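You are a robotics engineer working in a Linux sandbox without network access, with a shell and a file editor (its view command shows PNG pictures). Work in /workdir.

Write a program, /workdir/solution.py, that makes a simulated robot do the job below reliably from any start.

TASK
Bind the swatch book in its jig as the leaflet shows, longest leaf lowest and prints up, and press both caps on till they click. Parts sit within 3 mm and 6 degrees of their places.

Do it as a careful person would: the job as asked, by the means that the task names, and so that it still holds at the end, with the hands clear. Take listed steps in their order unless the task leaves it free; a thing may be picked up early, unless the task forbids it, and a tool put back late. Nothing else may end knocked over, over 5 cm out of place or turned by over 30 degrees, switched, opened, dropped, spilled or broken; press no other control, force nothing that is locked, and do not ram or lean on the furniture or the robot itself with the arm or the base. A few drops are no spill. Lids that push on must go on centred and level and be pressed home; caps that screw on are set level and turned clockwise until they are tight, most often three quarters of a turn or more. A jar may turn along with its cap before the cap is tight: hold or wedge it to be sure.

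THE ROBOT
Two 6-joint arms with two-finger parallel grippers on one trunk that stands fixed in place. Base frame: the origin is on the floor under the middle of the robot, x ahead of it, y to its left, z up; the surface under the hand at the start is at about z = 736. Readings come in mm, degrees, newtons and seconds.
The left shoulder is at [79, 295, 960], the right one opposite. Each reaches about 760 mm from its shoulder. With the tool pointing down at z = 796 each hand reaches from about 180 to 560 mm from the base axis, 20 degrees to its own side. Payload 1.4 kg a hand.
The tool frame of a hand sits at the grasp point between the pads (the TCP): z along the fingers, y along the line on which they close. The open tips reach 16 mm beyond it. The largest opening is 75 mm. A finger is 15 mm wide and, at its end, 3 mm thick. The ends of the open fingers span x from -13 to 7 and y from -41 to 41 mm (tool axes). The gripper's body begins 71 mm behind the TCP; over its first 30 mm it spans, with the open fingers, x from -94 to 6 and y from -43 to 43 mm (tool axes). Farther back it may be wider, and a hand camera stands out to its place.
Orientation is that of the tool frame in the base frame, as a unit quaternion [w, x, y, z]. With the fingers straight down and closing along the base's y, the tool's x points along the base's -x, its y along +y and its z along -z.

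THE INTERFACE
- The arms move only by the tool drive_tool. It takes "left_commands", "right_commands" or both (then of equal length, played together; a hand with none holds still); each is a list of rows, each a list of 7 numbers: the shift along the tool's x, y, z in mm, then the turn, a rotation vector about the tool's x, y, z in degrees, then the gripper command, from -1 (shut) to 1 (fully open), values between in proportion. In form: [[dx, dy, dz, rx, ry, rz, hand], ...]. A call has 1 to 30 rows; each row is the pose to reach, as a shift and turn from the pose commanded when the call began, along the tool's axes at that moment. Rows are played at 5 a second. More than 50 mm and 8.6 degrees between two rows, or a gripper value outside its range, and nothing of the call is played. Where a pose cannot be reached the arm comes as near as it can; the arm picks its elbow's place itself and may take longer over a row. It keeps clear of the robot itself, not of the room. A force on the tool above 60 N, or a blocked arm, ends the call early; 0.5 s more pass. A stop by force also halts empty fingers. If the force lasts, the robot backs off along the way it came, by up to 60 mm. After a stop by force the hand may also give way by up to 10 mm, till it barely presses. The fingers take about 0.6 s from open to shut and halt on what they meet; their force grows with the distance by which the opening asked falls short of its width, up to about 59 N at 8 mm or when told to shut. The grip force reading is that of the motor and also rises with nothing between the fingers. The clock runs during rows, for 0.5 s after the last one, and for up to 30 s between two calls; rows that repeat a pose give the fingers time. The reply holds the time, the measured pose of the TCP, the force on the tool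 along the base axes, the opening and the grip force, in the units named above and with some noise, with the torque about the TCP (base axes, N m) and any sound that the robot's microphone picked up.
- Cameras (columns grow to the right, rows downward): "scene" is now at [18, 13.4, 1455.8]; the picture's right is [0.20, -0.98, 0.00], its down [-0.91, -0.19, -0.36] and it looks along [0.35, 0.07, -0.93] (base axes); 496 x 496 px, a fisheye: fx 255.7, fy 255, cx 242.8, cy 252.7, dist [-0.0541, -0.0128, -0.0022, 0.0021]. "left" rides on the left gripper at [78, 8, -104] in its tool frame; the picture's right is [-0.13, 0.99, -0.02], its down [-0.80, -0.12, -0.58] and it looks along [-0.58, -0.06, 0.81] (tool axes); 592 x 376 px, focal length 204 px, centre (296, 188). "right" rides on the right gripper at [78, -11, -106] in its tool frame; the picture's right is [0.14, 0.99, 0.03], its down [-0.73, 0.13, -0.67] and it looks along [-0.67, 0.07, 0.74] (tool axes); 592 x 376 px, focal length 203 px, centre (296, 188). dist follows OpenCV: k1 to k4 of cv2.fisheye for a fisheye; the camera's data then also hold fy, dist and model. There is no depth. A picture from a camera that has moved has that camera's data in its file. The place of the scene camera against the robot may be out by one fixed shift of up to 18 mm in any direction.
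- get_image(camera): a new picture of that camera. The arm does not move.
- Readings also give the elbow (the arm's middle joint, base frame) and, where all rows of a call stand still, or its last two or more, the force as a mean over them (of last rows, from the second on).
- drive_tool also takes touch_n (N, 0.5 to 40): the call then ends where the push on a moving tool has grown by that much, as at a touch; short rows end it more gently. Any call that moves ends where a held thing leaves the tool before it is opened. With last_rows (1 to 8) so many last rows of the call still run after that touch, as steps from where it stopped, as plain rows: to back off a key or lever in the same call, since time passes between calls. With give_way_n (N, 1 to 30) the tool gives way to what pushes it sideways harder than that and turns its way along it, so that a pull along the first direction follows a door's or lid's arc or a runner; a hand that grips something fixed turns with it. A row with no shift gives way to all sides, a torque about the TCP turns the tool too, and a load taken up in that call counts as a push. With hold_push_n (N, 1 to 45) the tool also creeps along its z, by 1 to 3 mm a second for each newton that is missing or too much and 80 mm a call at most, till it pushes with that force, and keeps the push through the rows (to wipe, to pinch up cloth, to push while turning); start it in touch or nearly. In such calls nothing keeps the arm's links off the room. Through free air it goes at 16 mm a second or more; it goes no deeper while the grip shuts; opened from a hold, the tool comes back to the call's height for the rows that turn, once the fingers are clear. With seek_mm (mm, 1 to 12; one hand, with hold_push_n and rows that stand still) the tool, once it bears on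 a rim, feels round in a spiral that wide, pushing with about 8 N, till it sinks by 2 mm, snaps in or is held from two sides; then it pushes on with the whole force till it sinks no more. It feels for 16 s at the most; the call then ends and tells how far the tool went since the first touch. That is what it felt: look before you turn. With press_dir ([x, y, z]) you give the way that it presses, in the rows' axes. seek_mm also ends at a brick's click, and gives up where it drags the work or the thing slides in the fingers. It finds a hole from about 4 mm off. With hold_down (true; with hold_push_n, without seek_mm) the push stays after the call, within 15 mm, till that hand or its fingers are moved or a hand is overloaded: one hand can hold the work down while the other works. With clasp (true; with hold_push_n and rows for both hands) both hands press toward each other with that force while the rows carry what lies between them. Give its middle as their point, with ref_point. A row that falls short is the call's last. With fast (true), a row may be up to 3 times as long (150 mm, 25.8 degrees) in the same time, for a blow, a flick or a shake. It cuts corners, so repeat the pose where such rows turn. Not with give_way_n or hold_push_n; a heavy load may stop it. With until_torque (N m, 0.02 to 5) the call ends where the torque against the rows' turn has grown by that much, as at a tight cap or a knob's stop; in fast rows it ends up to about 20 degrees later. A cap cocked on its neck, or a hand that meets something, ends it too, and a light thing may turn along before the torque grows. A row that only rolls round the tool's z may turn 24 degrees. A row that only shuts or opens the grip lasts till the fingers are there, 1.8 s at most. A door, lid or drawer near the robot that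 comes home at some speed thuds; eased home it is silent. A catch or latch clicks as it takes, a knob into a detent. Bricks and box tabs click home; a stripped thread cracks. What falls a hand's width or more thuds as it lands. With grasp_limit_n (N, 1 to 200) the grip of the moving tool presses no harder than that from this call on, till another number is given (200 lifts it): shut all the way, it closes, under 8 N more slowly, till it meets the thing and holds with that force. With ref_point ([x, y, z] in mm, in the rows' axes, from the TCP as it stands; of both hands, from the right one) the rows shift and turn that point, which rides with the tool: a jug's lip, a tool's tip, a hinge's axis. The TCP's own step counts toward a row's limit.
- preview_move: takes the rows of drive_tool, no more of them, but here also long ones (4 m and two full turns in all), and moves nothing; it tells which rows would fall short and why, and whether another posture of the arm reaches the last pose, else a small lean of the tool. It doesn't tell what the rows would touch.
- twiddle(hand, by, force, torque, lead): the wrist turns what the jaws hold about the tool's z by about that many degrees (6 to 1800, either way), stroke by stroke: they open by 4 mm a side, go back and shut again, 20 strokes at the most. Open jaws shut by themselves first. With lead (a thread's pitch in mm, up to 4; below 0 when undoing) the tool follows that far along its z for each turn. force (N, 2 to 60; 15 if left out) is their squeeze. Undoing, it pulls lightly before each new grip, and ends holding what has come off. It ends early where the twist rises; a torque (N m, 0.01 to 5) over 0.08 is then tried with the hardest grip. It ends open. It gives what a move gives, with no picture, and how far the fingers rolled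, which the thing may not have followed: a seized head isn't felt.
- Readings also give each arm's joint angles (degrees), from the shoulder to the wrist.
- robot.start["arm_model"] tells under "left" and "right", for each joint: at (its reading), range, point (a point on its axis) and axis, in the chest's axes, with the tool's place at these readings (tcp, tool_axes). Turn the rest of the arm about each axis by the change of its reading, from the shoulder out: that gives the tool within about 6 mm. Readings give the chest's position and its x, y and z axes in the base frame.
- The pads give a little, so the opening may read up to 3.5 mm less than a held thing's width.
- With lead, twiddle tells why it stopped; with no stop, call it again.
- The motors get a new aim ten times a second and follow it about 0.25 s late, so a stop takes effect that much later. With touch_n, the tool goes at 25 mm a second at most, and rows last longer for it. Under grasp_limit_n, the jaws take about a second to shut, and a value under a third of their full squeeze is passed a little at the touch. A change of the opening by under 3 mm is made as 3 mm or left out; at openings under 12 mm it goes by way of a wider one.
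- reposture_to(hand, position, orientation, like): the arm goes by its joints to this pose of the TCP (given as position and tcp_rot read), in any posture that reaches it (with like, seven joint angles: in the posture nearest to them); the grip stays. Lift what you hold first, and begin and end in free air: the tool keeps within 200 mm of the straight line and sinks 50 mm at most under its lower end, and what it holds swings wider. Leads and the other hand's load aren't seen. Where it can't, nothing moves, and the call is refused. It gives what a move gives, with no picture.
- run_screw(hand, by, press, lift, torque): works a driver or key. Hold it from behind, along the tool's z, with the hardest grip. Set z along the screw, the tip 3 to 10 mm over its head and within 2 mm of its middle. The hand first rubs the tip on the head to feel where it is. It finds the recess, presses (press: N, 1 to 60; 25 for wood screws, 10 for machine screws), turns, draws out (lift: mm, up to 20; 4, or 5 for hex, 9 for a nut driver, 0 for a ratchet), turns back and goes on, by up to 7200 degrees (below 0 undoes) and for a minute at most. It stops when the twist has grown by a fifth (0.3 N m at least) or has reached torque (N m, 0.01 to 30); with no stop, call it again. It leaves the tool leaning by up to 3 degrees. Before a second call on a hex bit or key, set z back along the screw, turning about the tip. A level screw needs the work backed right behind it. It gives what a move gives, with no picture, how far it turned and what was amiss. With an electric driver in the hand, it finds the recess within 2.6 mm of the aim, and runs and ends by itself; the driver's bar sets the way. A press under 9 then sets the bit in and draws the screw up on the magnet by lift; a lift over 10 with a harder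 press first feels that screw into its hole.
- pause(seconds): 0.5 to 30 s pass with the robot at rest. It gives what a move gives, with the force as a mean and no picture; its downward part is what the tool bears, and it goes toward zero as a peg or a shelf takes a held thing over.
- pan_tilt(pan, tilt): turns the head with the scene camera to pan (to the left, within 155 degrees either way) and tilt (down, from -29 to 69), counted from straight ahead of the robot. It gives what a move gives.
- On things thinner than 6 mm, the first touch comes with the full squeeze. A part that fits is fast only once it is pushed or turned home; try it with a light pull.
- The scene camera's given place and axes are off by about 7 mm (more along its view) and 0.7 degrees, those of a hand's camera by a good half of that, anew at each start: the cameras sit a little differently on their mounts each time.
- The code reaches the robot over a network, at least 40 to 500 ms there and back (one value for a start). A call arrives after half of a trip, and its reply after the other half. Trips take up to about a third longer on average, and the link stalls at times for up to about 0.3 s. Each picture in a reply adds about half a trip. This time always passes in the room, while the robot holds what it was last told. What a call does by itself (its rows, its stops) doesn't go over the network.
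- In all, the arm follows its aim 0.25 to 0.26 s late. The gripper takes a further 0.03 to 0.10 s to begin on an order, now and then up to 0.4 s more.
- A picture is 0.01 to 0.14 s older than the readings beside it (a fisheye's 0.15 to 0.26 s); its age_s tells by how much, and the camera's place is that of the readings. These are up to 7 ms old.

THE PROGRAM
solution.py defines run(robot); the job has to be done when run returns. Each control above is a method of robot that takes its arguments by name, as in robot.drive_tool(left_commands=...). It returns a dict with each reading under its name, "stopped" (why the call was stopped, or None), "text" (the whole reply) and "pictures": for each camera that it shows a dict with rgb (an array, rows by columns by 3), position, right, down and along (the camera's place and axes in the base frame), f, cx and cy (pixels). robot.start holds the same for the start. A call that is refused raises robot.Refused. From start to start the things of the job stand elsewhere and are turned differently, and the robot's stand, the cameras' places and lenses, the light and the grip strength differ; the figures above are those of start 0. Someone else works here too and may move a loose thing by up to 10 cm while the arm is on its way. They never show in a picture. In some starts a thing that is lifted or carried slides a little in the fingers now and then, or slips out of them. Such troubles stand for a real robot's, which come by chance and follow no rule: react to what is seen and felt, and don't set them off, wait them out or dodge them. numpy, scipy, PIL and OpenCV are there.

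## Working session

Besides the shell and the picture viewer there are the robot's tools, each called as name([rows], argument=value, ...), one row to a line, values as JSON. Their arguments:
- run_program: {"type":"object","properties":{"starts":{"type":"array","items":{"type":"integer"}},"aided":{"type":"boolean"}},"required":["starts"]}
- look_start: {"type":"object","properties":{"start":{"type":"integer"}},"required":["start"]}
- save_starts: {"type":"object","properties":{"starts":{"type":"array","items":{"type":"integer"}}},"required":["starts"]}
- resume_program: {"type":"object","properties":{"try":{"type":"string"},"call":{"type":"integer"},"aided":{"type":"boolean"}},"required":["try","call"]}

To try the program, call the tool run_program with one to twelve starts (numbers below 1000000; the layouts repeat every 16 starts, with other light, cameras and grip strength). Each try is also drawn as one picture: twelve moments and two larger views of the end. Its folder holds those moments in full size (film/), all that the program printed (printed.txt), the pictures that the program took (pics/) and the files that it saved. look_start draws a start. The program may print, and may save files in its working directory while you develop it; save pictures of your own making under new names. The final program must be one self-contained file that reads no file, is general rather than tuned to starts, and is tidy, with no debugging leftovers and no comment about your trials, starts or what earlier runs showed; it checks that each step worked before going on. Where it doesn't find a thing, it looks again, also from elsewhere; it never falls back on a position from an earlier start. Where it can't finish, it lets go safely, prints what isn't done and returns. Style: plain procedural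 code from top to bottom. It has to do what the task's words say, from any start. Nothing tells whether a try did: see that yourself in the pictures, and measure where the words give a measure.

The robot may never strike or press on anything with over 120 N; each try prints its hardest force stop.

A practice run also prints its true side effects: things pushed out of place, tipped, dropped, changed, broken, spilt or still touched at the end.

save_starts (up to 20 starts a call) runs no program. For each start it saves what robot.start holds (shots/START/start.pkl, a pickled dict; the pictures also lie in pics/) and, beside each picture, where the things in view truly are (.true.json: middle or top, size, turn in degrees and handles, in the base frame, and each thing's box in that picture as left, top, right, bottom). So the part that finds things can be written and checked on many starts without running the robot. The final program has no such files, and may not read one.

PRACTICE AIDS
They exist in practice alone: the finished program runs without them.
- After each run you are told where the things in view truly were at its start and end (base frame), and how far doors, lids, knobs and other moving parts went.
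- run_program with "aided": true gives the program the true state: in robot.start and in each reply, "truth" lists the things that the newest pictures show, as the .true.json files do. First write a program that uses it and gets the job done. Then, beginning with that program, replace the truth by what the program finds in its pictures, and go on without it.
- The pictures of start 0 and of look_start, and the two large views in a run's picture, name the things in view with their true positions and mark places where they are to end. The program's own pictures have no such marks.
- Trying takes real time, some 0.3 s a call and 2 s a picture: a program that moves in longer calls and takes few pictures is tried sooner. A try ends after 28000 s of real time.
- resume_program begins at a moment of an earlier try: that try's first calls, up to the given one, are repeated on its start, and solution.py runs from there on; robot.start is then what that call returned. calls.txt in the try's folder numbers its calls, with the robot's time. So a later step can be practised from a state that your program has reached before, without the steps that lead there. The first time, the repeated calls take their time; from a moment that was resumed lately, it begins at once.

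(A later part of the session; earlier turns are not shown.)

View /workdir/pics/a.png

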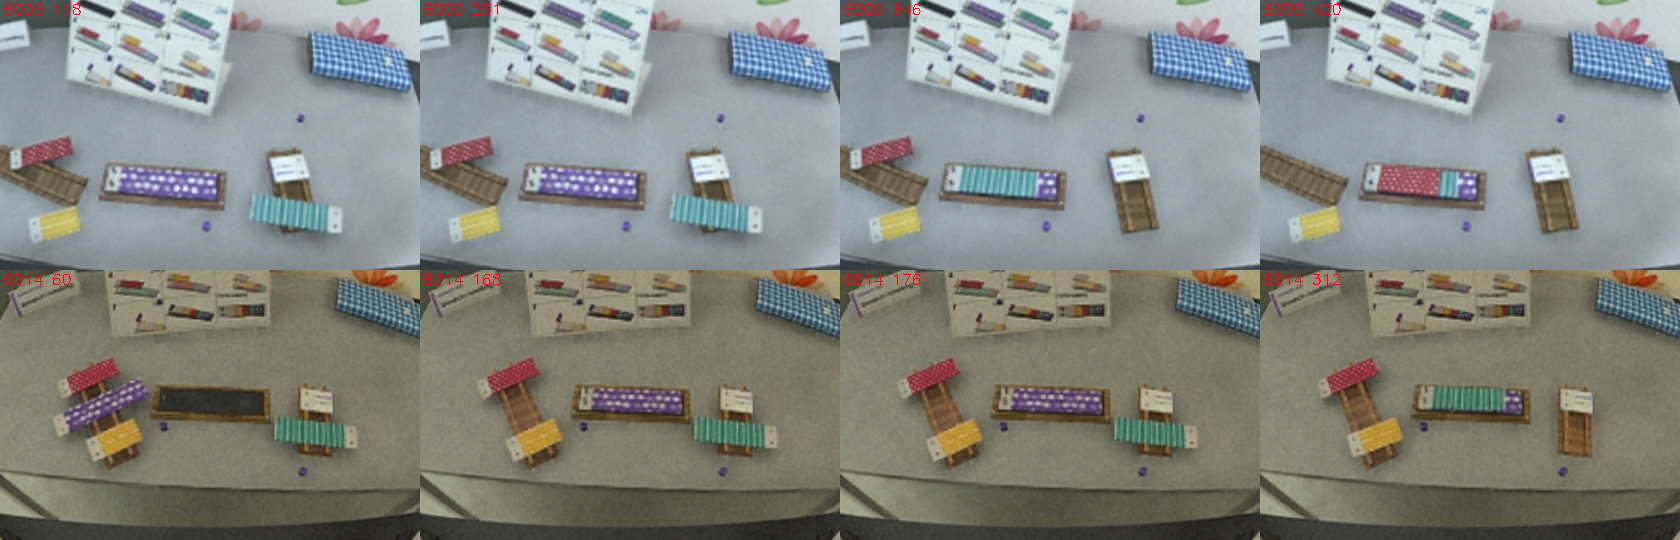

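run_program(starts=[6008,6011,6012,6013,7009,7011,7018,7021,7023,7024,7026,7035])

```text
start 6008: the program ran to its end; ended at 1467 s after 546 calls; force stops 0; side effects: none; picture: runs/090_start6008/film.png
truly, at the start (base frame, mm): floral swatch leaf middle [493.0, 255.0, 761.0], turned -102.0 degrees; striped swatch leaf middle [477.0, -331.0, 760.0], turned 72.0 degrees; spotted swatch leaf middle [577.0, 237.0, 761.0], turned -102.0 degrees; zigzag swatch leaf middle [409.0, 274.0, 761.0], turned -102.0 degrees; title cover middle [556.0, -381.0, 760.0], turned -131.0 degrees; post cap middle [582.0, -497.0, 745.0], turned -155.0 degrees; post cap middle [548.0, -194.0, 745.0], turned -3.0 degrees; long leaf rest middle [493.0, 255.0, 748.0], turned -102.0 degrees; back cover middle [471.0, -61.0, 760.0], turned -88.0 degrees; short leaf rest middle [519.0, -355.0, 748.0], turned -126.0 degrees
truly, at the end (base frame, mm): floral swatch leaf middle [470.0, -58.0, 751.0], turned -88.0 degrees; striped swatch leaf middle [469.0, -41.0, 755.0], turned -88.0 degrees; spotted swatch leaf middle [469.0, -24.0, 758.0], turned -88.0 degrees; zigzag swatch leaf middle [468.0, -7.0, 762.0], turned -88.0 degrees; title cover middle [468.0, 9.0, 766.0], turned -88.0 degrees; post cap middle [480.0, 34.0, 776.0], turned -91.0 degrees; post cap middle [453.0, 33.0, 776.0], turned 21.0 degrees; short leaf rest middle [513.0, -353.0, 748.0], turned -127.0 degrees; long leaf rest middle [493.0, 255.0, 748.0], turned -103.0 degrees
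The book is bound, and both caps have clicked.

start 6011: the program ran to its end; ended at 1783 s after 994 calls; force stops 0; side effects: none; picture: runs/090_start6011/film.png
truly, at the start (base frame, mm): floral swatch leaf middle [490.0, 263.0, 771.0], turned -67.0 degrees; striped swatch leaf middle [450.0, -300.0, 771.0], turned 111.0 degrees; spotted swatch leaf middle [572.0, 298.0, 771.0], turned -67.0 degrees; zigzag swatch leaf middle [394.0, 239.0, 771.0], turned -80.0 degrees; title cover middle [539.0, -267.0, 771.0], turned -56.0 degrees; post cap middle [351.0, 10.0, 756.0], turned -2.0 degrees; post cap middle [754.0, -247.0, 756.0], turned 69.0 degrees; short leaf rest middle [494.0, -284.0, 759.0], turned -69.0 degrees; long leaf rest middle [490.0, 263.0, 759.0], turned -67.0 degrees
truly, at the end (base frame, mm): floral swatch leaf middle [495.0, -1.0, 766.0], turned -94.0 degrees; striped swatch leaf middle [498.0, 17.0, 770.0], turned -94.0 degrees; spotted swatch leaf middle [498.0, 35.0, 774.0], turned -94.0 degrees; zigzag swatch leaf middle [500.0, 54.0, 779.0], turned -93.0 degrees; title cover middle [502.0, 72.0, 783.0], turned -93.0 degrees; post cap middle [488.0, 99.0, 793.0], turned -111.0 degrees; post cap middle [518.0, 97.0, 793.0], turned -109.0 degrees; short leaf rest middle [488.0, -287.0, 759.0], turned -69.0 degrees; long leaf rest middle [497.0, 265.0, 759.0], turned -67.0 degrees
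cap: it did not go over the posts
The book is bound, and both caps have clicked.

start 6012: the program ran to its end; ended at 1537 s after 649 calls; force stops 0; side effects: none; picture: runs/090_start6012/film.png
truly, at the start (base frame, mm): floral swatch leaf middle [509.0, 392.0, 766.0], turned -72.0 degrees; striped swatch leaf middle [365.0, -257.0, 767.0], turned 87.0 degrees; spotted swatch leaf middle [599.0, 421.0, 766.0], turned -72.0 degrees; zigzag swatch leaf middle [418.0, 362.0, 760.0], turned -72.0 degrees; title cover middle [453.0, -257.0, 767.0], turned 85.0 degrees; post cap middle [464.0, -374.0, 751.0], turned 77.0 degrees; post cap middle [485.0, -107.0, 751.0], turned -79.0 degrees; short leaf rest middle [410.0, -259.0, 755.0], turned -93.0 degrees; long leaf rest middle [521.0, 373.0, 754.0], turned -52.0 degrees
truly, at the end (base frame, mm): floral swatch leaf middle [482.0, 44.0, 757.0], turned -94.0 degrees; striped swatch leaf middle [483.0, 62.0, 761.0], turned -94.0 degrees; spotted swatch leaf middle [484.0, 80.0, 765.0], turned -94.0 degrees; zigzag swatch leaf middle [485.0, 97.0, 769.0], turned -94.0 degrees; title cover middle [486.0, 115.0, 773.0], turned -94.0 degrees; post cap middle [502.0, 138.0, 783.0], turned -47.0 degrees; post cap middle [474.0, 140.0, 783.0], turned 180.0 degrees; short leaf rest middle [410.0, -259.0, 755.0], turned -93.0 degrees; long leaf rest middle [522.0, 372.0, 754.0], turned -52.0 degrees
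zigzag leaf: stopped in row 18 (left hand): the held thing left the tool; the commanded pose is now the measured one
The book is bound, and both caps have clicked.

start 6013: the program ran to its end; ended at 2043 s after 890 calls; force stops 0; side effects: none; picture: runs/090_start6013/film.png
truly, at the start (base frame, mm): floral swatch leaf middle [538.0, 334.0, 767.0], turned -68.0 degrees; striped swatch leaf middle [493.0, -352.0, 766.0], turned 100.0 degrees; spotted swatch leaf middle [624.0, 369.0, 767.0], turned -68.0 degrees; zigzag swatch leaf middle [430.0, 289.0, 767.0], turned -49.0 degrees; title cover middle [575.0, -346.0, 766.0], turned 117.0 degrees; post cap middle [578.0, -81.0, 752.0], turned -166.0 degrees; post cap middle [524.0, -201.0, 752.0], turned -107.0 degrees; short leaf rest middle [538.0, -362.0, 755.0], turned -63.0 degrees; long leaf rest middle [538.0, 334.0, 755.0], turned -68.0 degrees
truly, at the end (base frame, mm): floral swatch leaf middle [530.0, 5.0, 757.0], turned -93.0 degrees; striped swatch leaf middle [531.0, 22.0, 761.0], turned -93.0 degrees; spotted swatch leaf middle [530.0, 39.0, 765.0], turned -94.0 degrees; zigzag swatch leaf middle [531.0, 56.0, 769.0], turned -94.0 degrees; title cover middle [533.0, 74.0, 773.0], turned -94.0 degrees; post cap middle [520.0, 98.0, 783.0], turned 13.0 degrees; post cap middle [548.0, 97.0, 783.0], turned 123.0 degrees; short leaf rest middle [538.0, -362.0, 755.0], turned -63.0 degrees; long leaf rest middle [536.0, 331.0, 755.0], turned -67.0 degrees
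floral leaf: the grip missed
The book is bound, and both caps have clicked.

start 7009: the program ran to its end; ended at 1232 s after 544 calls; force stops 0; side effects: none; picture: runs/090_start7009/film.png
truly, at the start (base frame, mm): floral swatch leaf middle [445.0, 367.0, 772.0], turned -82.0 degrees; striped swatch leaf middle [531.0, -214.0, 771.0], turned 94.0 degrees; spotted swatch leaf middle [536.0, 379.0, 772.0], turned -82.0 degrees; zigzag swatch leaf middle [354.0, 354.0, 772.0], turned -82.0 degrees; title cover middle [616.0, -205.0, 771.0], turned 96.0 degrees; post cap middle [529.0, 51.0, 755.0], turned 79.0 degrees; post cap middle [348.0, -33.0, 755.0], turned -95.0 degrees; long leaf rest middle [445.0, 367.0, 759.0], turned -82.0 degrees; short leaf rest middle [574.0, -211.0, 759.0], turned -86.0 degrees
truly, at the end (base frame, mm): floral swatch leaf middle [465.0, 86.0, 761.0], turned -85.0 degrees; striped swatch leaf middle [462.0, 103.0, 765.0], turned -85.0 degrees; spotted swatch leaf middle [461.0, 119.0, 769.0], turned -85.0 degrees; zigzag swatch leaf middle [460.0, 136.0, 772.0], turned -85.0 degrees; title cover middle [459.0, 152.0, 776.0], turned -85.0 degrees; post cap middle [443.0, 174.0, 785.0], turned 128.0 degrees; long leaf rest middle [450.0, 368.0, 759.0], turned -82.0 degrees
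cap: not where it was expected
The book is bound, and both caps have clicked.

start 7011: the program ran to its end; ended at 1494 s after 839 calls; force stops 0; side effects: none; picture: runs/090_start7011/film.png
truly, at the start (base frame, mm): floral swatch leaf middle [347.0, 452.0, 769.0], turned -90.0 degrees; striped swatch leaf middle [431.0, -168.0, 766.0], turned 96.0 degrees; spotted swatch leaf middle [441.0, 451.0, 769.0], turned -90.0 degrees; zigzag swatch leaf middle [255.0, 456.0, 769.0], turned -112.0 degrees; title cover middle [508.0, -179.0, 766.0], turned 77.0 degrees; post cap middle [336.0, -68.0, 752.0], turned -131.0 degrees; post cap middle [501.0, -87.0, 752.0], turned 106.0 degrees; back cover middle [415.0, 135.0, 768.0], turned -83.0 degrees; long leaf rest middle [347.0, 452.0, 756.0], turned -90.0 degrees; short leaf rest middle [466.0, -172.0, 755.0], turned -103.0 degrees
truly, at the end (base frame, mm): floral swatch leaf middle [415.0, 139.0, 758.0], turned -82.0 degrees; striped swatch leaf middle [411.0, 155.0, 762.0], turned -84.0 degrees; spotted swatch leaf middle [410.0, 172.0, 766.0], turned -83.0 degrees; zigzag swatch leaf middle [408.0, 188.0, 770.0], turned -83.0 degrees; title cover middle [406.0, 205.0, 774.0], turned -83.0 degrees; long leaf rest middle [351.0, 450.0, 756.0], turned -90.0 degrees
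The book is bound, and both caps have clicked.

start 7018: the program ran to its end; ended at 1444 s after 788 calls; force stops 0; side effects: none; picture: runs/090_start7018/film.png
truly, at the start (base frame, mm): floral swatch leaf middle [404.0, 260.0, 763.0], turned -105.0 degrees; striped swatch leaf middle [267.0, -261.0, 760.0], turned 75.0 degrees; spotted swatch leaf middle [489.0, 237.0, 763.0], turned -105.0 degrees; zigzag swatch leaf middle [315.0, 298.0, 763.0], turned -115.0 degrees; title cover middle [357.0, -260.0, 760.0], turned 86.0 degrees; post cap middle [446.0, -360.0, 747.0], turned -155.0 degrees; post cap middle [528.0, -385.0, 747.0], turned 172.0 degrees; short leaf rest middle [312.0, -248.0, 749.0], turned -106.0 degrees; back cover middle [386.0, -25.0, 763.0], turned -96.0 degrees; long leaf rest middle [404.0, 260.0, 750.0], turned -105.0 degrees; leaflet middle [683.0, 14.0, 878.0], turned -104.0 degrees
truly, at the end (base frame, mm): floral swatch leaf middle [386.0, -22.0, 753.0], turned -96.0 degrees; striped swatch leaf middle [388.0, -5.0, 757.0], turned -96.0 degrees; spotted swatch leaf middle [390.0, 12.0, 761.0], turned -96.0 degrees; zigzag swatch leaf middle [391.0, 30.0, 765.0], turned -96.0 degrees; title cover middle [393.0, 48.0, 769.0], turned -96.0 degrees; post cap middle [410.0, 70.0, 778.0], turned -125.0 degrees; post cap middle [382.0, 73.0, 778.0], turned -138.0 degrees; short leaf rest middle [316.0, -249.0, 749.0], turned -105.0 degrees; long leaf rest middle [410.0, 258.0, 750.0], turned -105.0 degrees
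striped leaf: not where it was expected
cap: not where it was expected
The book is bound, and both caps have clicked.

start 7021: the program ran to its end; ended at 1957 s after 951 calls; force stops 0; side effects: none; picture: runs/090_start7021/film.png
truly, at the start (base frame, mm): floral swatch leaf middle [538.0, 334.0, 767.0], turned -68.0 degrees; striped swatch leaf middle [493.0, -352.0, 766.0], turned 100.0 degrees; spotted swatch leaf middle [624.0, 369.0, 767.0], turned -68.0 degrees; zigzag swatch leaf middle [430.0, 289.0, 767.0], turned -49.0 degrees; title cover middle [575.0, -346.0, 766.0], turned 117.0 degrees; post cap middle [578.0, -81.0, 752.0], turned -166.0 degrees; post cap middle [524.0, -201.0, 752.0], turned -107.0 degrees; short leaf rest middle [538.0, -362.0, 755.0], turned -63.0 degrees; long leaf rest middle [538.0, 334.0, 755.0], turned -68.0 degrees
truly, at the end (base frame, mm): floral swatch leaf middle [530.0, 5.0, 758.0], turned -93.0 degrees; striped swatch leaf middle [531.0, 23.0, 761.0], turned -93.0 degrees; spotted swatch leaf middle [532.0, 40.0, 765.0], turned -93.0 degrees; zigzag swatch leaf middle [532.0, 57.0, 769.0], turned -93.0 degrees; title cover middle [533.0, 74.0, 773.0], turned -93.0 degrees; post cap middle [521.0, 99.0, 783.0], turned 6.0 degrees; post cap middle [548.0, 98.0, 783.0], turned 124.0 degrees; short leaf rest middle [537.0, -362.0, 755.0], turned -63.0 degrees; long leaf rest middle [534.0, 330.0, 755.0], turned -67.0 degrees
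striped leaf: stopped in row 22 (right hand): the held thing left the tool; the commanded pose is now the measured one
striped leaf: stopped in row 30 (right hand): the held thing left the tool; the commanded pose is now the measured one
cap: stopped in row 5 (left hand): the arm was blocked (hand on something outside); the commanded pose is now the measured one
The book is bound, and both caps have clicked.

start 7023: the program ran to its end; ended at 1337 s after 637 calls; force stops 0; side effects: none; picture: runs/090_start7023/film.png
truly, at the start (base frame, mm): floral swatch leaf middle [529.0, 156.0, 757.0], turned -70.0 degrees; striped swatch leaf middle [421.0, -377.0, 757.0], turned 73.0 degrees; spotted swatch leaf middle [613.0, 187.0, 757.0], turned -70.0 degrees; zigzag swatch leaf middle [444.0, 126.0, 757.0], turned -70.0 degrees; title cover middle [510.0, -408.0, 757.0], turned -108.0 degrees; post cap middle [598.0, -326.0, 741.0], turned -83.0 degrees; post cap middle [389.0, -105.0, 741.0], turned -170.0 degrees; back cover middle [531.0, -108.0, 762.0], turned -93.0 degrees; short leaf rest middle [465.0, -391.0, 744.0], turned -107.0 degrees; long leaf rest middle [529.0, 156.0, 744.0], turned -70.0 degrees
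truly, at the end (base frame, mm): floral swatch leaf middle [535.0, -112.0, 751.0], turned -94.0 degrees; striped swatch leaf middle [537.0, -94.0, 755.0], turned -94.0 degrees; spotted swatch leaf middle [539.0, -75.0, 760.0], turned -94.0 degrees; zigzag swatch leaf middle [540.0, -56.0, 764.0], turned -94.0 degrees; title cover middle [541.0, -38.0, 768.0], turned -94.0 degrees; short leaf rest middle [465.0, -391.0, 744.0], turned -107.0 degrees
floral leaf: not where it was expected
spotted leaf: not where it was expected
The book is bound, and both caps have clicked.

start 7024: the program ran to its end; ended at 1478 s after 975 calls; force stops 0; side effects: none; picture: runs/090_start7024/film.png
truly, at the start (base frame, mm): floral swatch leaf middle [366.0, 336.0, 757.0], turned -69.0 degrees; striped swatch leaf middle [312.0, -208.0, 758.0], turned 80.0 degrees; spotted swatch leaf middle [452.0, 369.0, 753.0], turned -70.0 degrees; zigzag swatch leaf middle [281.0, 303.0, 741.0], turned -69.0 degrees; title cover middle [419.0, -199.0, 758.0], turned 99.0 degrees; post cap middle [290.0, -21.0, 744.0], turned -54.0 degrees; post cap middle [566.0, -248.0, 744.0], turned 26.0 degrees; back cover middle [381.0, 73.0, 764.0], turned -93.0 degrees; short leaf rest middle [377.0, -206.0, 746.0], turned -83.0 degrees; long leaf rest middle [405.0, 381.0, 745.0], turned -20.0 degrees
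truly, at the end (base frame, mm): floral swatch leaf middle [380.0, 77.0, 754.0], turned -93.0 degrees; striped swatch leaf middle [381.0, 96.0, 758.0], turned -93.0 degrees; spotted swatch leaf middle [382.0, 114.0, 762.0], turned -93.0 degrees; zigzag swatch leaf middle [383.0, 133.0, 766.0], turned -93.0 degrees; title cover middle [384.0, 152.0, 771.0], turned -93.0 degrees; long leaf rest middle [409.0, 383.0, 745.0], turned -20.0 degrees; short leaf rest middle [377.0, -206.0, 746.0], turned -83.0 degrees
looking at the jig: the arm fell short
The book is bound, and both caps have clicked.

start 7026: the program ran to its end; ended at 1611 s after 1404 calls; force stops 0; side effects: none; picture: runs/090_start7026/film.png
truly, at the start (base frame, mm): floral swatch leaf middle [289.0, 464.0, 757.0], turned -73.0 degrees; striped swatch leaf middle [372.0, -198.0, 759.0], turned 75.0 degrees; spotted swatch leaf middle [375.0, 491.0, 754.0], turned -73.0 degrees; zigzag swatch leaf middle [202.0, 438.0, 750.0], turned -75.0 degrees; title cover middle [465.0, -223.0, 759.0], turned 68.0 degrees; post cap middle [443.0, 72.0, 744.0], turned -15.0 degrees; post cap middle [281.0, 13.0, 744.0], turned 123.0 degrees; long leaf rest middle [346.0, 455.0, 746.0], turned -108.0 degrees; short leaf rest middle [417.0, -210.0, 747.0], turned -105.0 degrees; back cover middle [371.0, 123.0, 760.0], turned -83.0 degrees
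truly, at the end (base frame, mm): floral swatch leaf middle [370.0, 126.0, 750.0], turned -84.0 degrees; striped swatch leaf middle [368.0, 143.0, 754.0], turned -83.0 degrees; spotted swatch leaf middle [366.0, 161.0, 758.0], turned -83.0 degrees; zigzag swatch leaf middle [364.0, 179.0, 762.0], turned -83.0 degrees; title cover middle [362.0, 196.0, 766.0], turned -84.0 degrees; long leaf rest middle [346.0, 455.0, 746.0], turned -108.0 degrees; short leaf rest middle [417.0, -210.0, 747.0], turned -105.0 degrees
zigzag leaf: not where it was expected
The book is bound, and both caps have clicked.

start 7035: the program ran to its end; ended at 1401 s after 661 calls; force stops 0; side effects: none; picture: runs/090_start7035/film.png
truly, at the start (base frame, mm): floral swatch leaf middle [490.0, 263.0, 771.0], turned -67.0 degrees; striped swatch leaf middle [450.0, -300.0, 771.0], turned 111.0 degrees; spotted swatch leaf middle [572.0, 298.0, 771.0], turned -67.0 degrees; zigzag swatch leaf middle [394.0, 239.0, 771.0], turned -80.0 degrees; title cover middle [539.0, -267.0, 771.0], turned -56.0 degrees; post cap middle [351.0, 10.0, 756.0], turned -2.0 degrees; post cap middle [754.0, -247.0, 756.0], turned 69.0 degrees; short leaf rest middle [494.0, -284.0, 759.0], turned -69.0 degrees; long leaf rest middle [490.0, 263.0, 759.0], turned -67.0 degrees
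truly, at the end (base frame, mm): floral swatch leaf middle [485.0, 3.0, 766.0], turned -95.0 degrees; striped swatch leaf middle [487.0, 21.0, 770.0], turned -94.0 degrees; spotted swatch leaf middle [489.0, 40.0, 774.0], turned -95.0 degrees; zigzag swatch leaf middle [490.0, 58.0, 779.0], turned -95.0 degrees; title cover middle [492.0, 76.0, 783.0], turned -95.0 degrees; post cap middle [479.0, 104.0, 793.0], turned 11.0 degrees; post cap middle [508.0, 101.0, 793.0], turned -91.0 degrees; short leaf rest middle [494.0, -284.0, 759.0], turned -69.0 degrees; long leaf rest middle [498.0, 265.0, 759.0], turned -67.0 degrees
cap: not where it was expected
The book is bound, and both caps have clicked.
```

```bash
cd /workdir && cmp solution.py dev/final_089.py && sed -n 140,620p solution.py
```

```text
    cv2.polylines(mask, corners, True, 0, 2 * margin)


def beside_gripper(view, mount, width):
    """1 where a hand's camera sees past its own gripper."""
    mask = np.ones(view["rgb"].shape[:2], np.float32)
    finger = np.vstack([[(6, 25, -66), (6, 25, -54)], FINGER, [(-85, 2, -75)]]) + [0, width / 2, 0]
    body = [(6, -75, -62), (6, 75, -62), (6, 75, -105), (6, -75, -105)]
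    for outline in (finger, finger * [1, -1, 1], body):
        hide(mask, pixels(view, put(inv(mount), outline)))
    return mask


def plane_pixels(view, x, y, z):
    """Pixels of points of the base frame, and which of them the view shows."""
    points = put(inv(view["pose"]), np.dstack([x, y, z + 0 * x]))
    uv = pixels(view, points)
    return uv, sample(view["clear"], uv, cv2.INTER_NEAREST) * (points[..., 2] > 30)


def table_colour(view, table):
    uv, seen = plane_pixels(view, *np.meshgrid(np.arange(240, 700, 6.0), np.arange(-600, 600, 6.0)), table)
    rgb = sample(cv2.blur(view["rgb"], (3, 3)), uv)[seen > 0] + 1.0
    if len(rgb) < 200:
        rgb = view["rgb"][view["clear"] > 0] + 1.0
    pale = rgb.min(1) / rgb.max(1)
    rgb = rgb[pale >= min(0.62, np.median(pale))]
    return np.median(rgb[rgb.sum(1) >= 0.6 * np.percentile(rgb.sum(1), 90)], 0)


def likeness(view, kind):
    """How much (0 to 1) each pixel has this kind of colour."""
    hue, sat, val = cv2.split(cv2.cvtColor(cv2.GaussianBlur(view["colour"], (0, 0), 0.6), cv2.COLOR_RGB2HSV))
    if kind in HUES:
        middle, spread, least_sat, least_val = HUES[kind]
        off = abs((hue - middle + 180) % 360 - 180)
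        return (ramp(off, spread + 4, spread - 4) * ramp(sat, 0.7 * least_sat, 1.3 * least_sat)
                * ramp(val, 0.8 * least_val, 1.2 * least_val))
    if kind == "dark":
        return ramp(val, 0.62, 0.48) * ramp(sat * val, 0.17, 0.1)
    if kind == "pale":
        return ramp(val, 0.55, 0.75) * ramp(sat, 0.25, 0.15)
    if kind == "coloured":
        return 1 - likeness(view, "pale")
    if kind == "tinted":
        return ramp(sat, 0.17, 0.28)
    grey = view["colour"].min(2)
    if kind == "clutter":
        edges = cv2.morphologyEx(cv2.GaussianBlur(grey, (0, 0), 1), cv2.MORPH_GRADIENT, np.ones((3, 3)))
        return np.maximum(ramp(edges, 0.08, 0.16), ramp(sat, 0.2, 0.3))
    patch = np.ones((5, 5) if "dist" in view else (15, 15))
    if kind == "lilac":
        blue = cv2.GaussianBlur(view["colour"][..., 2] - view["colour"][..., 1], (0, 0), 0.7)
        return ramp(cv2.morphologyEx(np.maximum(blue, -0.03), cv2.MORPH_TOPHAT, patch), 0.025, 0.1)
    paper = cv2.morphologyEx(cv2.blur(grey, (2, 2)), cv2.MORPH_CLOSE, patch)
    return ramp(grey / (paper + 0.01), 0.95, 0.7) * ramp(paper, 0.65, 0.85)


# Hue, its spread, least saturation and least brightness, with the table taken as white.
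HUES = {"purple": (266, 27, 0.22, 0.25), "teal": (183, 24, 0.22, 0.3), "red": (354, 21, 0.4, 0.4),
        "yellow": (52, 18, 0.42, 0.75), "wood": (28, 24, 0.2, 0.25)}


def soft(view, kind):
    return cv2.GaussianBlur(likeness(view, kind), (0, 0), 1)


def match(view, boxes, z, xs, ys, headings, step=2.5, count=1):
    """Best (score, pose) of a flat thing at height z. A box is: kind of colour, x from, x to, y from, y to, weight."""
    x, y = np.meshgrid(np.arange(xs[0] - 150, xs[1] + 150, step), np.arange(ys[0] - 150, ys[1] + 150, step))
    uv, seen = plane_pixels(view, x, y, z)
    maps = {kind: (sample(likeness(view, kind), uv, cv2.INTER_LINEAR) * seen + 0.3 * (1 - seen)).astype(np.float32)
            for kind in {box[0] for box in boxes}}
    middle = (min(box[1] for box in boxes) + max(box[2] for box in boxes)) / 2
    n = int(max(np.hypot(abs(box[i] - middle), box[k]) for box in boxes for i in (1, 2) for k in (3, 4)) / step) + 1
    grid = np.dstack([*np.meshgrid(*[np.arange(-n, n + 1) * step] * 2), np.zeros((2 * n + 1,) * 2)])
    best, turn = np.full(x.shape, -9.0), np.zeros(x.shape)
    for heading in headings:
        u, v, _ = put(pose((middle, 0, 0), (0, 0, -heading)), grid).transpose(2, 0, 1)
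        kernels = dict.fromkeys(maps, 0)
        for kind, x0, x1, y0, y1, weight in boxes:
            inside = ramp(np.minimum(u - x0, x1 - u), -step / 2, step / 2)
            inside = inside * ramp(np.minimum(v - y0, y1 - v), -step / 2, step / 2)
            kernels[kind] = kernels[kind] + weight * inside / inside.sum()
        score = sum(cv2.filter2D(maps[kind], -1, kernels[kind]) for kind in maps)
        turn[score > best] = heading
        best = np.maximum(best, score)
    best[(x < xs[0]) | (x > xs[1]) | (y < ys[0]) | (y > ys[1])] = -9
    best -= 1 - cv2.blur(seen.astype(np.float32), (n, n))
    found = []
    for _ in range(count):
        i = np.unravel_index(best.argmax(), best.shape)
        found.append((best[i], pose((x[i], y[i], z), (0, 0, turn[i])) @ pose((-middle, 0, 0))))
        best[np.hypot(x - x[i], y - y[i]) < 25] = -9
    return found


def box_score(view, boxes, T):
    """The score of match for one pose in the camera's frame."""
    maps, score = {kind: likeness(view, kind) for kind in {box[0] for box in boxes}}, 0
    for kind, x0, x1, y0, y1, weight in boxes:
        x, y = np.meshgrid(np.arange(x0 + 0.5, x1, 1.5), np.arange(y0 + 0.5, y1, 1.5))
        uv = pixels(view, put(T, np.dstack([x, y, 0 * x])))
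        seen = sample(view["clear"], uv, cv2.INTER_NEAREST)
        score += weight * (sample(maps[kind], uv, cv2.INTER_LINEAR) * seen).sum() / (seen.sum() + 1)
    return score


def strokes(corners, length=6.0, trim=1.5):
    """A line through the corners, cut into short strokes (n x 2 x 3)."""
    parts = []
    for a, b in zip(np.array(corners, float), np.array(corners[1:], float)):
        span = norm(b - a)
        points = a + (b - a) * np.linspace(trim, span - trim, max(1, round(span / length)) + 1)[:, None] / span
        parts.append(np.stack([points[:-1], points[1:]], 1))
    return np.concatenate(parts)


def oblong(x0, x1, half, z=0.0):
    return np.array([(x1, half, z), (x1, -half, z), (x0, -half, z), (x0, half, z), (x1, half, z)])


def ring(x, y, z, radius, count=12):
    t = np.linspace(2 * np.pi, 0, count + 1)
    return np.column_stack([x + radius * np.cos(t), y + radius * np.sin(t), z + 0 * t])


def drum(radii, heights):
    return np.concatenate([ring(0, 0, z, radius, 16)[1:] for radius, z in zip(radii, heights)])


def silhouette(T, points, length=4):
    """The strokes round the points of a thing that stands at T in the camera's frame."""
    seen = put(T, points)
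    hull = cv2.convexHull((seen[:, :2] / seen[:, 2:]).astype(np.float32), returnPoints=False)[:, 0]
    return strokes(points[[*hull, hull[0]]], length, 0)


def find_edges(image, clear, ends, reach):
    """For strokes in a picture: the edge point near each, the stroke's outward normal, and the edge's contrast."""
    along = ends[:, 1] - ends[:, 0]
    normal = along[:, ::-1] * [1, -1] / (np.linalg.norm(along, axis=1)[:, None] + 1e-9)
    offsets = np.arange(-reach - 1, reach + 1.01, 0.25)
    line = ends[:, :1] + along[:, None] * np.linspace(0.07, 0.93, 7)[:, None]
    uv = (line[:, :, None] + normal[:, None, None] * offsets[:, None]).reshape(-1, len(offsets), 2)
    profile = sample(image, uv).reshape(len(ends), 7, len(offsets), -1).mean(1)
    seen = sample(clear, uv, cv2.INTER_NEAREST).reshape(len(ends), 7, -1).min(1)
    fall = profile[:, :-6] - profile[:, 6:]
    fall = fall[..., 0] if image.ndim == 2 else np.linalg.norm(fall, axis=2)
    before, here, after, offsets = fall[:, :-2], fall[:, 1:-1], fall[:, 2:], offsets[4:-4]
    score = here * (here >= before) * (here > after) * seen[:, :-8] * seen[:, 8:] * (1 - 0.4 * (offsets / reach) ** 2)
    i = np.arange(len(ends)), score.argmax(1)
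    shift = offsets[i[1]] + 0.125 * (before[i] - after[i]) / np.minimum(before[i] - 2 * here[i] + after[i], -1e-6)
    good = score[i] > 0
    return ends.mean(1) + normal * (shift * good)[:, None], normal, here[i] * good


def fit(view, outline, spread, image, reaches, start=None, clear=None, contrast=0.12):
    """Numbers x (near 0 by spread) that lay the strokes outline(x) on edges, and which strokes found theirs."""
    x = np.zeros(len(spread)) if start is None else start
    clear = view["clear"] if clear is None else clear
    for reach in reaches:
        point, normal, strength = find_edges(image, clear, pixels(view, outline(x)), reach)
        slack = 0.1 + 0.15 * reach
        gaps, *nudged = [((pixels(view, outline(x + step)).mean(1) - point) * normal).sum(1)
                         for step in [0, *np.diag(spread) / 1000]]
        slope, step = (np.array(nudged) - gaps).T * 1000, np.zeros(len(x))
        for width in (6 * slack, 3 * slack, 1.5 * slack, 1.5 * slack):
            weight = ramp(strength, contrast / 2, 2 * contrast) / np.hypot(1, (gaps + slope @ step) / width) / slack
            pull = slope.T * weight**2
            step = -np.linalg.solve(pull @ slope + np.eye(len(x)), pull @ gaps + x / spread)
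        x, gaps = x + step * spread, gaps + slope @ step
    seen = sample(clear, pixels(view, outline(x)), cv2.INTER_NEAREST).min(1) > 0
    return x, np.where(seen, (abs(gaps) < 2 * slack) & (strength > contrast), np.nan)


def rim(T, edges, depth):
    """The top edges of a slab at T in the camera's frame; where a side face shows, its lower edge instead."""
    along = edges[:, 1] - edges[:, 0]
    to_camera = inv(T)[:3, 3] - edges[:, 0]
    shows = along[:, 0] * to_camera[:, 1] > along[:, 1] * to_camera[:, 0]
    return edges - shows[:, None, None] * depth * UP


def fit_mount(views, mount):
    """Where a hand's camera truly sits on the tool, from the outline of the open fingers in its pictures."""
    edges = np.concatenate([strokes(FINGER[:3], 8, 2), strokes(FINGER[2:4], 8, 0.4), strokes(FINGER[3:5], 4, 2),
                            strokes(FINGER[4:], 8, 3)]) + [0, OPEN / 2, 0]
    edges = np.concatenate([edges[:, ::-1], edges * [1, -1, 1]])
    darkness = -np.mean([view["colour"].mean(2) for view in views], 0)
    x, _ = fit(views[0], lambda x: put(inv(pose(x[:3]) @ mount @ pose(turn=x[3:])), edges),
               np.array([3, 2, 4, 0.3, 0.3, 0.3]), darkness, (14, 8, 4, 3, 2, 2), clear=np.ones_like(darkness))
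    return pose(x[:3]) @ mount @ pose(turn=x[3:])


# ---------------------------------------------------------------- what the things look like

# The leaves in binding order: length, colour of the print. A leaf's frame lies on its upper face midway between the
# holes, x toward the head. These are the measures at size 1; the size of the set is measured against the jig.
LEAVES = {"floral leaf": (215, "purple"), "striped leaf": (180, "teal"), "spotted leaf": (145, "red"),
          "zigzag leaf": (110, "yellow"), "title cover": (75, None)}
HEAD, HALF, THICK, HOLE_Y, HOLE_R = 13.0, 27.0, 3.9, 14.0, 3.5
PAIR = np.array([(0, HOLE_Y, 0), (0, -HOLE_Y, 0)])


def leaf_boxes(name, size):
    length, colour = LEAVES[name]
    tail = HEAD - length
    holes = [("ink", -3, 3, y - 3, y + 3, 0.12) for y in (-HOLE_Y, HOLE_Y)]
    if colour:
        boxes = [(colour, tail, -HEAD, -HALF, HALF, 1.2), (colour, tail, HEAD, HALF + 1, HALF + 10, -0.4),
                 (colour, tail, HEAD, -HALF - 10, -HALF - 1, -0.4), (colour, tail - 10, tail, -HALF, HALF, -0.2),
                 (colour, -HEAD, HEAD, -HALF, HALF, -0.2), ("pale", -HEAD, HEAD, -HALF, HALF, 0.1)]
    else:
        boxes = [("pale", tail, HEAD, -HALF, HALF, 0.4), ("coloured", tail + 6, HEAD - 4, 4 - HALF, HALF - 4, -1),
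                 ("pale", tail, HEAD, HALF + 1, HALF + 9, -0.2), ("pale", tail, HEAD, -HALF - 9, -HALF - 1, -0.2),
                 ("lilac", tail - 1, tail + 4, -HALF, HALF, 0.5), ("lilac", tail - 14, tail - 4, -HALF, HALF, -0.5),
                 ("lilac", tail + 6, -19, -14, -6, 0.6), ("lilac", tail + 6, HEAD, -3, HALF, -1),
                 ("ink", tail + 6, -19, -13, -7, 0.3), ("ink", tail + 6, -19, 2, 7, 0.2),
                 ("ink", tail + 8, -8, 11, 23, -0.4), ("ink", -11, 10, -8, 8, -0.3)]
    return [(kind, *(size * v for v in box), weight) for kind, *box, weight in boxes + holes]


def hole_strokes(size):
    return size * np.concatenate([strokes(ring(0, y, 0, HOLE_R)[::-1], trim=0) for y in (HOLE_Y, -HOLE_Y)])


def leaf_strokes(name, size):
    """The edges on a leaf's upper face; the rims of the holes come last."""
    length, colour = LEAVES[name]
    line = -HEAD if colour else HEAD - length + 2.7
    lines = [oblong(HEAD - length, HEAD, HALF), [(line, HALF, 0), (line, -HALF, 0)]]
    return np.concatenate([size * strokes(corners, 10) for corners in lines] + [hole_strokes(size)])


def fit_pose(view, T, edges, spread, image, reaches, start=None, **options):
    """Refine a thing's pose in the camera's frame. T is what is expected, give or take spread (mm and degrees)."""
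    step = np.eye(4) if start is None else inv(T) @ start
    x, found = fit(view, lambda x: put(T @ pose(x[:3], x[3:]), edges), np.array(spread, float), image, reaches,
                   np.r_[step[:3, 3], turn_of(step)], **options)
    return T @ pose(x[:3], x[3:]), found


def share(found, least=10):
    return np.nansum(found) / max(least, np.isfinite(found).sum())


def onto_spots(view, T, image, centres, radii, reach, step=1.0):
    """T (camera's frame) slid in its plane to where round spots are darker than all about them, and by how much."""
    shifts = np.array([(x, y, 0) for x, y in itertools.product(*[np.arange(-r, r + step / 2, step) for r in reach])])
    depths = []
    for centre in centres:
        points = np.vstack([ring(*centre, radii[0], 5)] + [ring(*centre, radius) for radius in radii[1:]])
        uv = pixels(view, put(T, shifts[:, None] + points))
        values = np.where(sample(view["clear"], uv, cv2.INTER_NEAREST), sample(image, uv), np.nan)
        depths.append(np.fmax(np.sort(values[:, 6:], 1)[:, 1:4].mean(1) - values[:, :5].mean(1), 0))
    score = np.min(depths, 0) + 0.3 * np.max(depths, 0) - 0.002 * np.linalg.norm(shifts, axis=1)
    return T @ pose(shifts[score.argmax()]), score.max()


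def fit_leaf(view, name, size, guess, reach, tilts, sway=1.0):
    """Pose of a leaf in the camera's frame, and how well (0 to 1) its outline, holes and print fit."""
    grey, edges, holes = view["colour"].min(2), leaf_strokes(name, size), hole_strokes(size)
    smooth = cv2.GaussianBlur(grey, (0, 0), 1)
    guess = onto_spots(view, guess, smooth, size * PAIR, (2.2, 6.5, 9), (reach, min(reach, 9)))[0]
    fits = []
    for roll, pitch in itertools.product(tilts, tilts):
        T = guess @ pose(turn=(roll, pitch, 0))
        if reach:
            T = fit_pose(view, T, holes, (3, 3, 6, 0.1, 0.1, 3), grey, (4, 2), contrast=0.08)[0]
        T, found = fit_pose(view, T, edges, (3, 3, 5, sway, sway, 2), view["colour"], (4, 2.5, 1.5), contrast=0.08)
        fits.append((T, 0.6 * share(found[:-24], 15) + 0.4 * share(found[-24:], 24) - np.hypot(roll, pitch) / 400))
        if fits[-1][1] > 0.92:
            break
    T, quality = max(fits, key=lambda fit: fit[1])
    paper = sample(view["colour"], pixels(view, put(T, [ring(0, 0, 0, 6)]))).mean()
    unshaded = dict(view, colour=view["colour"] / np.clip(paper, 0.5, 1))
    return T, min(quality, 0.3 + box_score(unshaded, leaf_boxes(name, size), T))


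def leaf_near(view, name, size, guess, held=False):
    """Like fit_leaf, searching no farther from the guess than it has to. In the fingers a leaf hardly tilts."""
    seen, quality = None, -9
    for reach, tilts, enough in (0, (0,), 0.85), (10, (0,), 0.5 if held else 0.7), (16, (0, 7, -7, 15, -15), 0):
        other, better = fit_leaf(view, name, size, guess, reach, tilts, 0.3 if held else 1.0)
        if better > quality + 0.06:
            seen, quality = other, better
        if quality > enough:
            break
    return seen, quality


def spot_leaf(view, name, size, near, radius):
    """Pose (base frame) and fit of a leaf whose middle lies within radius of a place: flat, tilted or propped up."""
    (x, y, z), (length, colour) = near, LEAVES[name]
    about = pose((-size * (length if colour else length - 2 * HEAD), 0, 0), (0, 0, 180))
    middle = np.array([size * (HEAD - length / 2), 0, 0])
    seen, quality = None, -9
    for rise, pitches, tilts, enough in ((0, [0], [0], 0.88), (0, [0], [0, 7, -7, 15, -15, 25, -25], 0.8),
                                        (20, [0, 12, -12, 24, -24, 36, -36], [0, 7, -7], 0)):
        T = match(view, leaf_boxes(name, size), z + rise, (x - radius, x + radius), (y - radius, y + radius),
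                  range(0, 360, 4), 2.0)[0][1]
        guesses = [X @ pose(middle, (0, pitch, 0)) @ pose(-middle) for X in (T, T @ about) for pitch in pitches]
        other, better = max((fit_leaf(view, name, size, inv(view["pose"]) @ guess, 16, tilts) for guess in guesses),
                            key=lambda fit: fit[1])
        if better > quality + 0.06:
            seen, quality = other, better
        if quality > enough:
            break
    return view["pose"] @ seen, quality


# The jig's frame lies in the middle of its board's upper face, x toward the posts.
BOARD_X, BOARD_Y, BOARD_THICK, SCREW = 133.4, 45.5, 6.0, (126.5, 29.85, 0.5)
END = np.array([(BOARD_X, SCREW[1], 0), (BOARD_X, -SCREW[1], 0)])
JIG_BOXES = [("dark", -105, 105, -27, 27, 1), ("dark", -138, 138, -46, 46, -0.7), ("wood", -138, 138, 33, 46, 0.5),
             ("wood", -138, 138, -46, -33, 0.5), ("wood", 122, 138, -46, 46, 0.25), ("wood", -138, -122, -46, 46, 0.25)]


def fit_jig(view, guess, spread, reaches):
    """Pose of the jig in the camera's frame, from its board's outline and screws, and how well it fits."""
    edges, wood = rim(guess, strokes(oblong(-BOARD_X, BOARD_X, BOARD_Y), 8, 3), BOARD_THICK), view["wood"]
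    starts = [fit_pose(view, guess, edges, spread, wood, reaches)[0]]
    screws = [screw for screw in oblong(-SCREW[0], *SCREW)[:4] if put(starts[0], screw)[2] < 260]
    if screws:
        starts.insert(0, onto_spots(view, starts[0], wood, screws, (2, 5.6), (reaches[0], 1))[0])
    edges = np.concatenate([edges] + [strokes(ring(*screw, 4), trim=0) for screw in screws])
    fits = [fit_pose(view, guess, edges, spread, view["colour"], (3, 2, 1.5), start) for start in starts]
    return max(((T, share(found, 20)) for T, found in fits), key=lambda fit: fit[1])


def shows_end(view, jig):
    """Whether a picture holds each of the screws beyond the posts, which fix the jig's place along its length."""
    return pixels(view, put(jig, END))[:, 1] > 4


# The back cover: half its length and width, its thickness; its posts' place from its middle, height and radius.
COVER_X, COVER_Y, COVER_THICK, POST_X, POST_TOP, POST_R = 112.5, 30.0, 5.0, 96.0, 34.0, 2.75
RECESS, FENCE = 1.016, 4.0  # a cover above this size lies on top of the jig's fences


def fit_cover(view):
    """Pose of the back cover in the jig's frame, and its size. Wood in a shadow is as dark, but not as grey."""
    def outline(x):
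        return put(view["jig"] @ pose((x[0], x[1], 6), (0, 0, x[2])), (1 + x[3]) * edges)

    edges, spread = strokes(oblong(-COVER_X, COVER_X, COVER_Y), 10, 3), np.array([12, 12, 4, 0.05])
    x, _ = fit(view, outline, spread, soft(view, "dark") * (1 - soft(view, "tinted")), (30, 20, 12, 8, 4))
    x, _ = fit(view, outline, spread, soft(view, "dark"), (3, 2), x)
    return pose((x[0], x[1], 0), (0, 0, x[2])), 1 + x[3]


def find_skew(view, T, image, near, far, half, reach):
    """By how many degrees a bright strip is turned about the origin of T, by its edges from near to far behind that."""
    x, y, side = (v.ravel() for v in np.meshgrid(np.linspace(-far, -near, 16), (0.5, 1, 2, 3), (1, -1)))
    turns = np.arange(-reach, reach, 0.1)
    poses = [T @ pose(turn=turn * UP) for turn in turns]
    inside, outside = (pixels(view, np.array([put(X, np.c_[x, side * out, 0 * x]) for X in poses]))
                       for out in (half - y, half + y))
    seen = sample(view["clear"], inside, cv2.INTER_NEAREST) * sample(view["clear"], outside, cv2.INTER_NEAREST)
    return turns[((sample(image, inside) - sample(image, outside)) * seen).sum(1).argmax()]


def fit_tips(view, size, guess, reach, height, which):
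    """Pose (camera's frame) of the point midway between the posts' tips, and how well they show.

    The posts are brighter than the back cover, and darker than paper that lies this height below their tips. The shiny
    tips themselves may be either."""
    grey = np.log(cv2.GaussianBlur(view["colour"].mean(2), (0, 0), 0.5) + 0.1)
    gradient = np.dstack(np.gradient(grey)[::-1]) * view["clear"][..., None]
    gradient /= np.hypot(np.linalg.norm(gradient, axis=2, keepdims=True), 0.08)
    shifts = np.array([(x, y, 0) for x, y in itertools.product(np.arange(-reach, reach + 0.1, 0.2), repeat=2)])

    def darker_within(edges):
        ends = pixels(view, put(guess, edges))
        normal = (ends[:, 1] - ends[:, 0])[:, ::-1] * [1, -1]
        found = sample(gradient, pixels(view, put(guess, shifts[:, None] + edges.mean(1))), cv2.INTER_LINEAR)
        return (found * normal).sum((1, 2)) / np.linalg.norm(normal, axis=1).sum()

    score, radii = -0.01 * np.linalg.norm(shifts, axis=1), size * np.array([1.5, POST_R, 3.2 if height else POST_R])
    for centre in size * PAIR[list(which)]:
        shank = darker_within(silhouette(guess, centre + drum(radii, (0, -2.5, -height or -10)), 1))
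        tip = darker_within(strokes(ring(*centre, radii[0]), trim=0))
        score += (0.7 * shank + np.maximum(-0.6 * tip, 0.25 * tip) if height else -0.5 * (shank + tip)) / len(which)
    best = shifts[score.argmax()]
    rival = score[np.linalg.norm(shifts - best, axis=1) > 1.6].max()
    return guess @ pose(best), min(score.max(), 4 * (score.max() - rival))


# A cap's frame lies under its middle, z up. Its tumble is the angle by which its dome has fallen from z toward x.
CAP_R, CAP_SIDE, CAP_TOP = 8.0, 12.0, 14.0
CAP_BOXES = [("purple", -7, 7, -7, 7, 1.3), ("purple", -24, 24, -24, 24, -2)]


def on_cap(points, size, tumble):
    """Where points that are given for an upright cap of size 1 lie on this one."""
    height = CAP_R if tumble == 90 else CAP_TOP / 2
    return size * put(pose(height * UP, (0, tumble, 0)), points - CAP_TOP / 2 * UP)


def cap_body(size, tumble):
    return on_cap(drum((CAP_R, CAP_R, 5.5, 2), (0, CAP_SIDE, 13.1, CAP_TOP)), size, tumble)


def fit_cap(view, body, guess, spread, reaches):
    purple = soft(view, "purple")
    T = fit_pose(view, guess, silhouette(guess, body), spread, purple, reaches)[0]
    T, found = fit_pose(view, guess, silhouette(T, body), spread, view["colour"], (2, 1.5), T)
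    within = 0.65 * silhouette(T, body) + 0.35 * body.mean(0)
    return T, share(found) * sample(purple, pixels(view, put(T, within))).mean()


def fit_tumble(view, size, place):
    """Pose (camera's frame), tumble and fit of a cap that may have fallen over. Upside down, it shows its dark hole."""
    fits = []
    for tumble, heading in [(0, 0)] + [(90, heading) for heading in range(0, 360, 30)]:
        body = cap_body(size, tumble)
        T, quality = fit_cap(view, body, place @ pose(turn=heading * UP), (5, 5, 5, 0.5, 0.5, 10), (4, 3))
        hole, face = (sample(view["colour"], pixels(view, put(T, [ring(0, 0, size * CAP_TOP, r)]))) for r in (1, 5.5))
        if not tumble and hole.mean() < 0.6 * np.median(face.mean(2)):
            return T, 180, quality
        ends = pixels(view, put(T, silhouette(T, body, 2)))
        edge, _, contrast = find_edges(view["colour"], view["clear"], ends, 2)
        gaps = np.where(contrast > 0.1, np.minimum(np.linalg.norm(edge - ends.mean(1), axis=1), 1.5), 1.5)
        fits.append((gaps.mean() + 0.1 * (tumble > 0), T, tumble, quality))
    return min(fits, key=lambda fit: fit[0])[1:]


def spot_cap(view, size, near, radius):
    """Pose (base frame), tumble and fit of a cap within radius of a place, on the table or on something there."""
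    (x, y, z), fits = near, []
    for height in 0, 12, 24, 36:
        T = match(view, CAP_BOXES, z + height + 8, (x - radius, x + radius), (y - radius, y + radius), [0], 1.5)[0][1]
        guess = inv(view["pose"]) @ T @ pose(-8 * UP)
        seen, _ = fit_cap(view, cap_body(size, 0), guess, (9, 9, 5, 0.5, 0.5, 0.01), (6, 3))
        seen, tumble, quality = fit_tumble(view, size, seen)
        fits.append((view["pose"] @ seen, tumble, quality - 0.1 * (height > 0)))
        if quality > 0.9:
            break
    return max(fits, key=lambda fit: fit[2])


def leaflet_outline(view, table, heading):
    """The part of the table's plane that the leaflet hides, found by its two small pictures of the bound book."""
    x, y = np.meshgrid(np.arange(350, 950, 3.0), np.arange(-500, 500, 3.0))
    uv, _ = plane_pixels(view, x, y, table)
    colours = [cv2.blur(sample(likeness(view, kind), uv), (3, 3)) for kind in ("red", "teal")]
    near = np.min([cv2.dilate(colour, np.ones((13, 13))) for colour in colours], 0)
    points = np.dstack([x, y])[near > max(0.1, near.max() / 3)]
    if not len(points):
        return None
    spread, axes = np.linalg.eigh(np.cov(points.T, bias=True))
    if spread[1] > 30**2:
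        heading = np.degrees(np.arctan2(*axes[::-1, 1])) % 180
    corners = strokes([(-160, 50, 0), (345, 50, 0), (450, -500, 0), (-240, -500, 0), (-160, 50, 0)], 50, 0)[:, 0]
    return put(pose((*(points.min(0) + points.max(0)) / 2, table), (0, 0, heading)), corners)


# ---------------------------------------------------------------- moving and looking

TIP = 15.7  # the fingertips' reach beyond the TCP
TIP_CORNERS = np.array([(-10, 0, TIP), (7, 0, TIP)])
EMPTY = 8.0  # shut fingers that are closer than this hold nothing
# Per joint: how far friction keeps it behind its command (going down, going up), the run-up from which it comes to
# rest repeatably, its range, and its stiffness in N mm a radian.
TRAIL = np.array([[-0.4, -1.8, -0.7, -0.75, -0.8, -0.75], [0.4, 1.35, 0.8, 0.6, 0.85, 0.75]])
RUN_UP = np.array([0.7, 0.9, 0.7, -1.7, 1.7, 1.0])
RANGE = np.array([[-140, -85, 10, -87.5, -87.5, -117.5], [140, 110, 165, 87.5, 87.5, 117.5]])
STIFFNESS = np.array([80, 76, 76, 11, 10, 10]) * 1000.0
SWING = 330.0  # this close to its base, a hand swings clear of what stands at the back of the table
NEAR = 280.0  # nearer than this, a rising or turning hand may meet the robot's body


class Setback(Exception):
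    """A step did not work."""


def listen(arm, reply):
    """A cap snaps as it goes home, and pops if it comes loose again."""
    arm["heard"] += re.findall(r"\b(click|snap|pop)\b", reply["text"])
```

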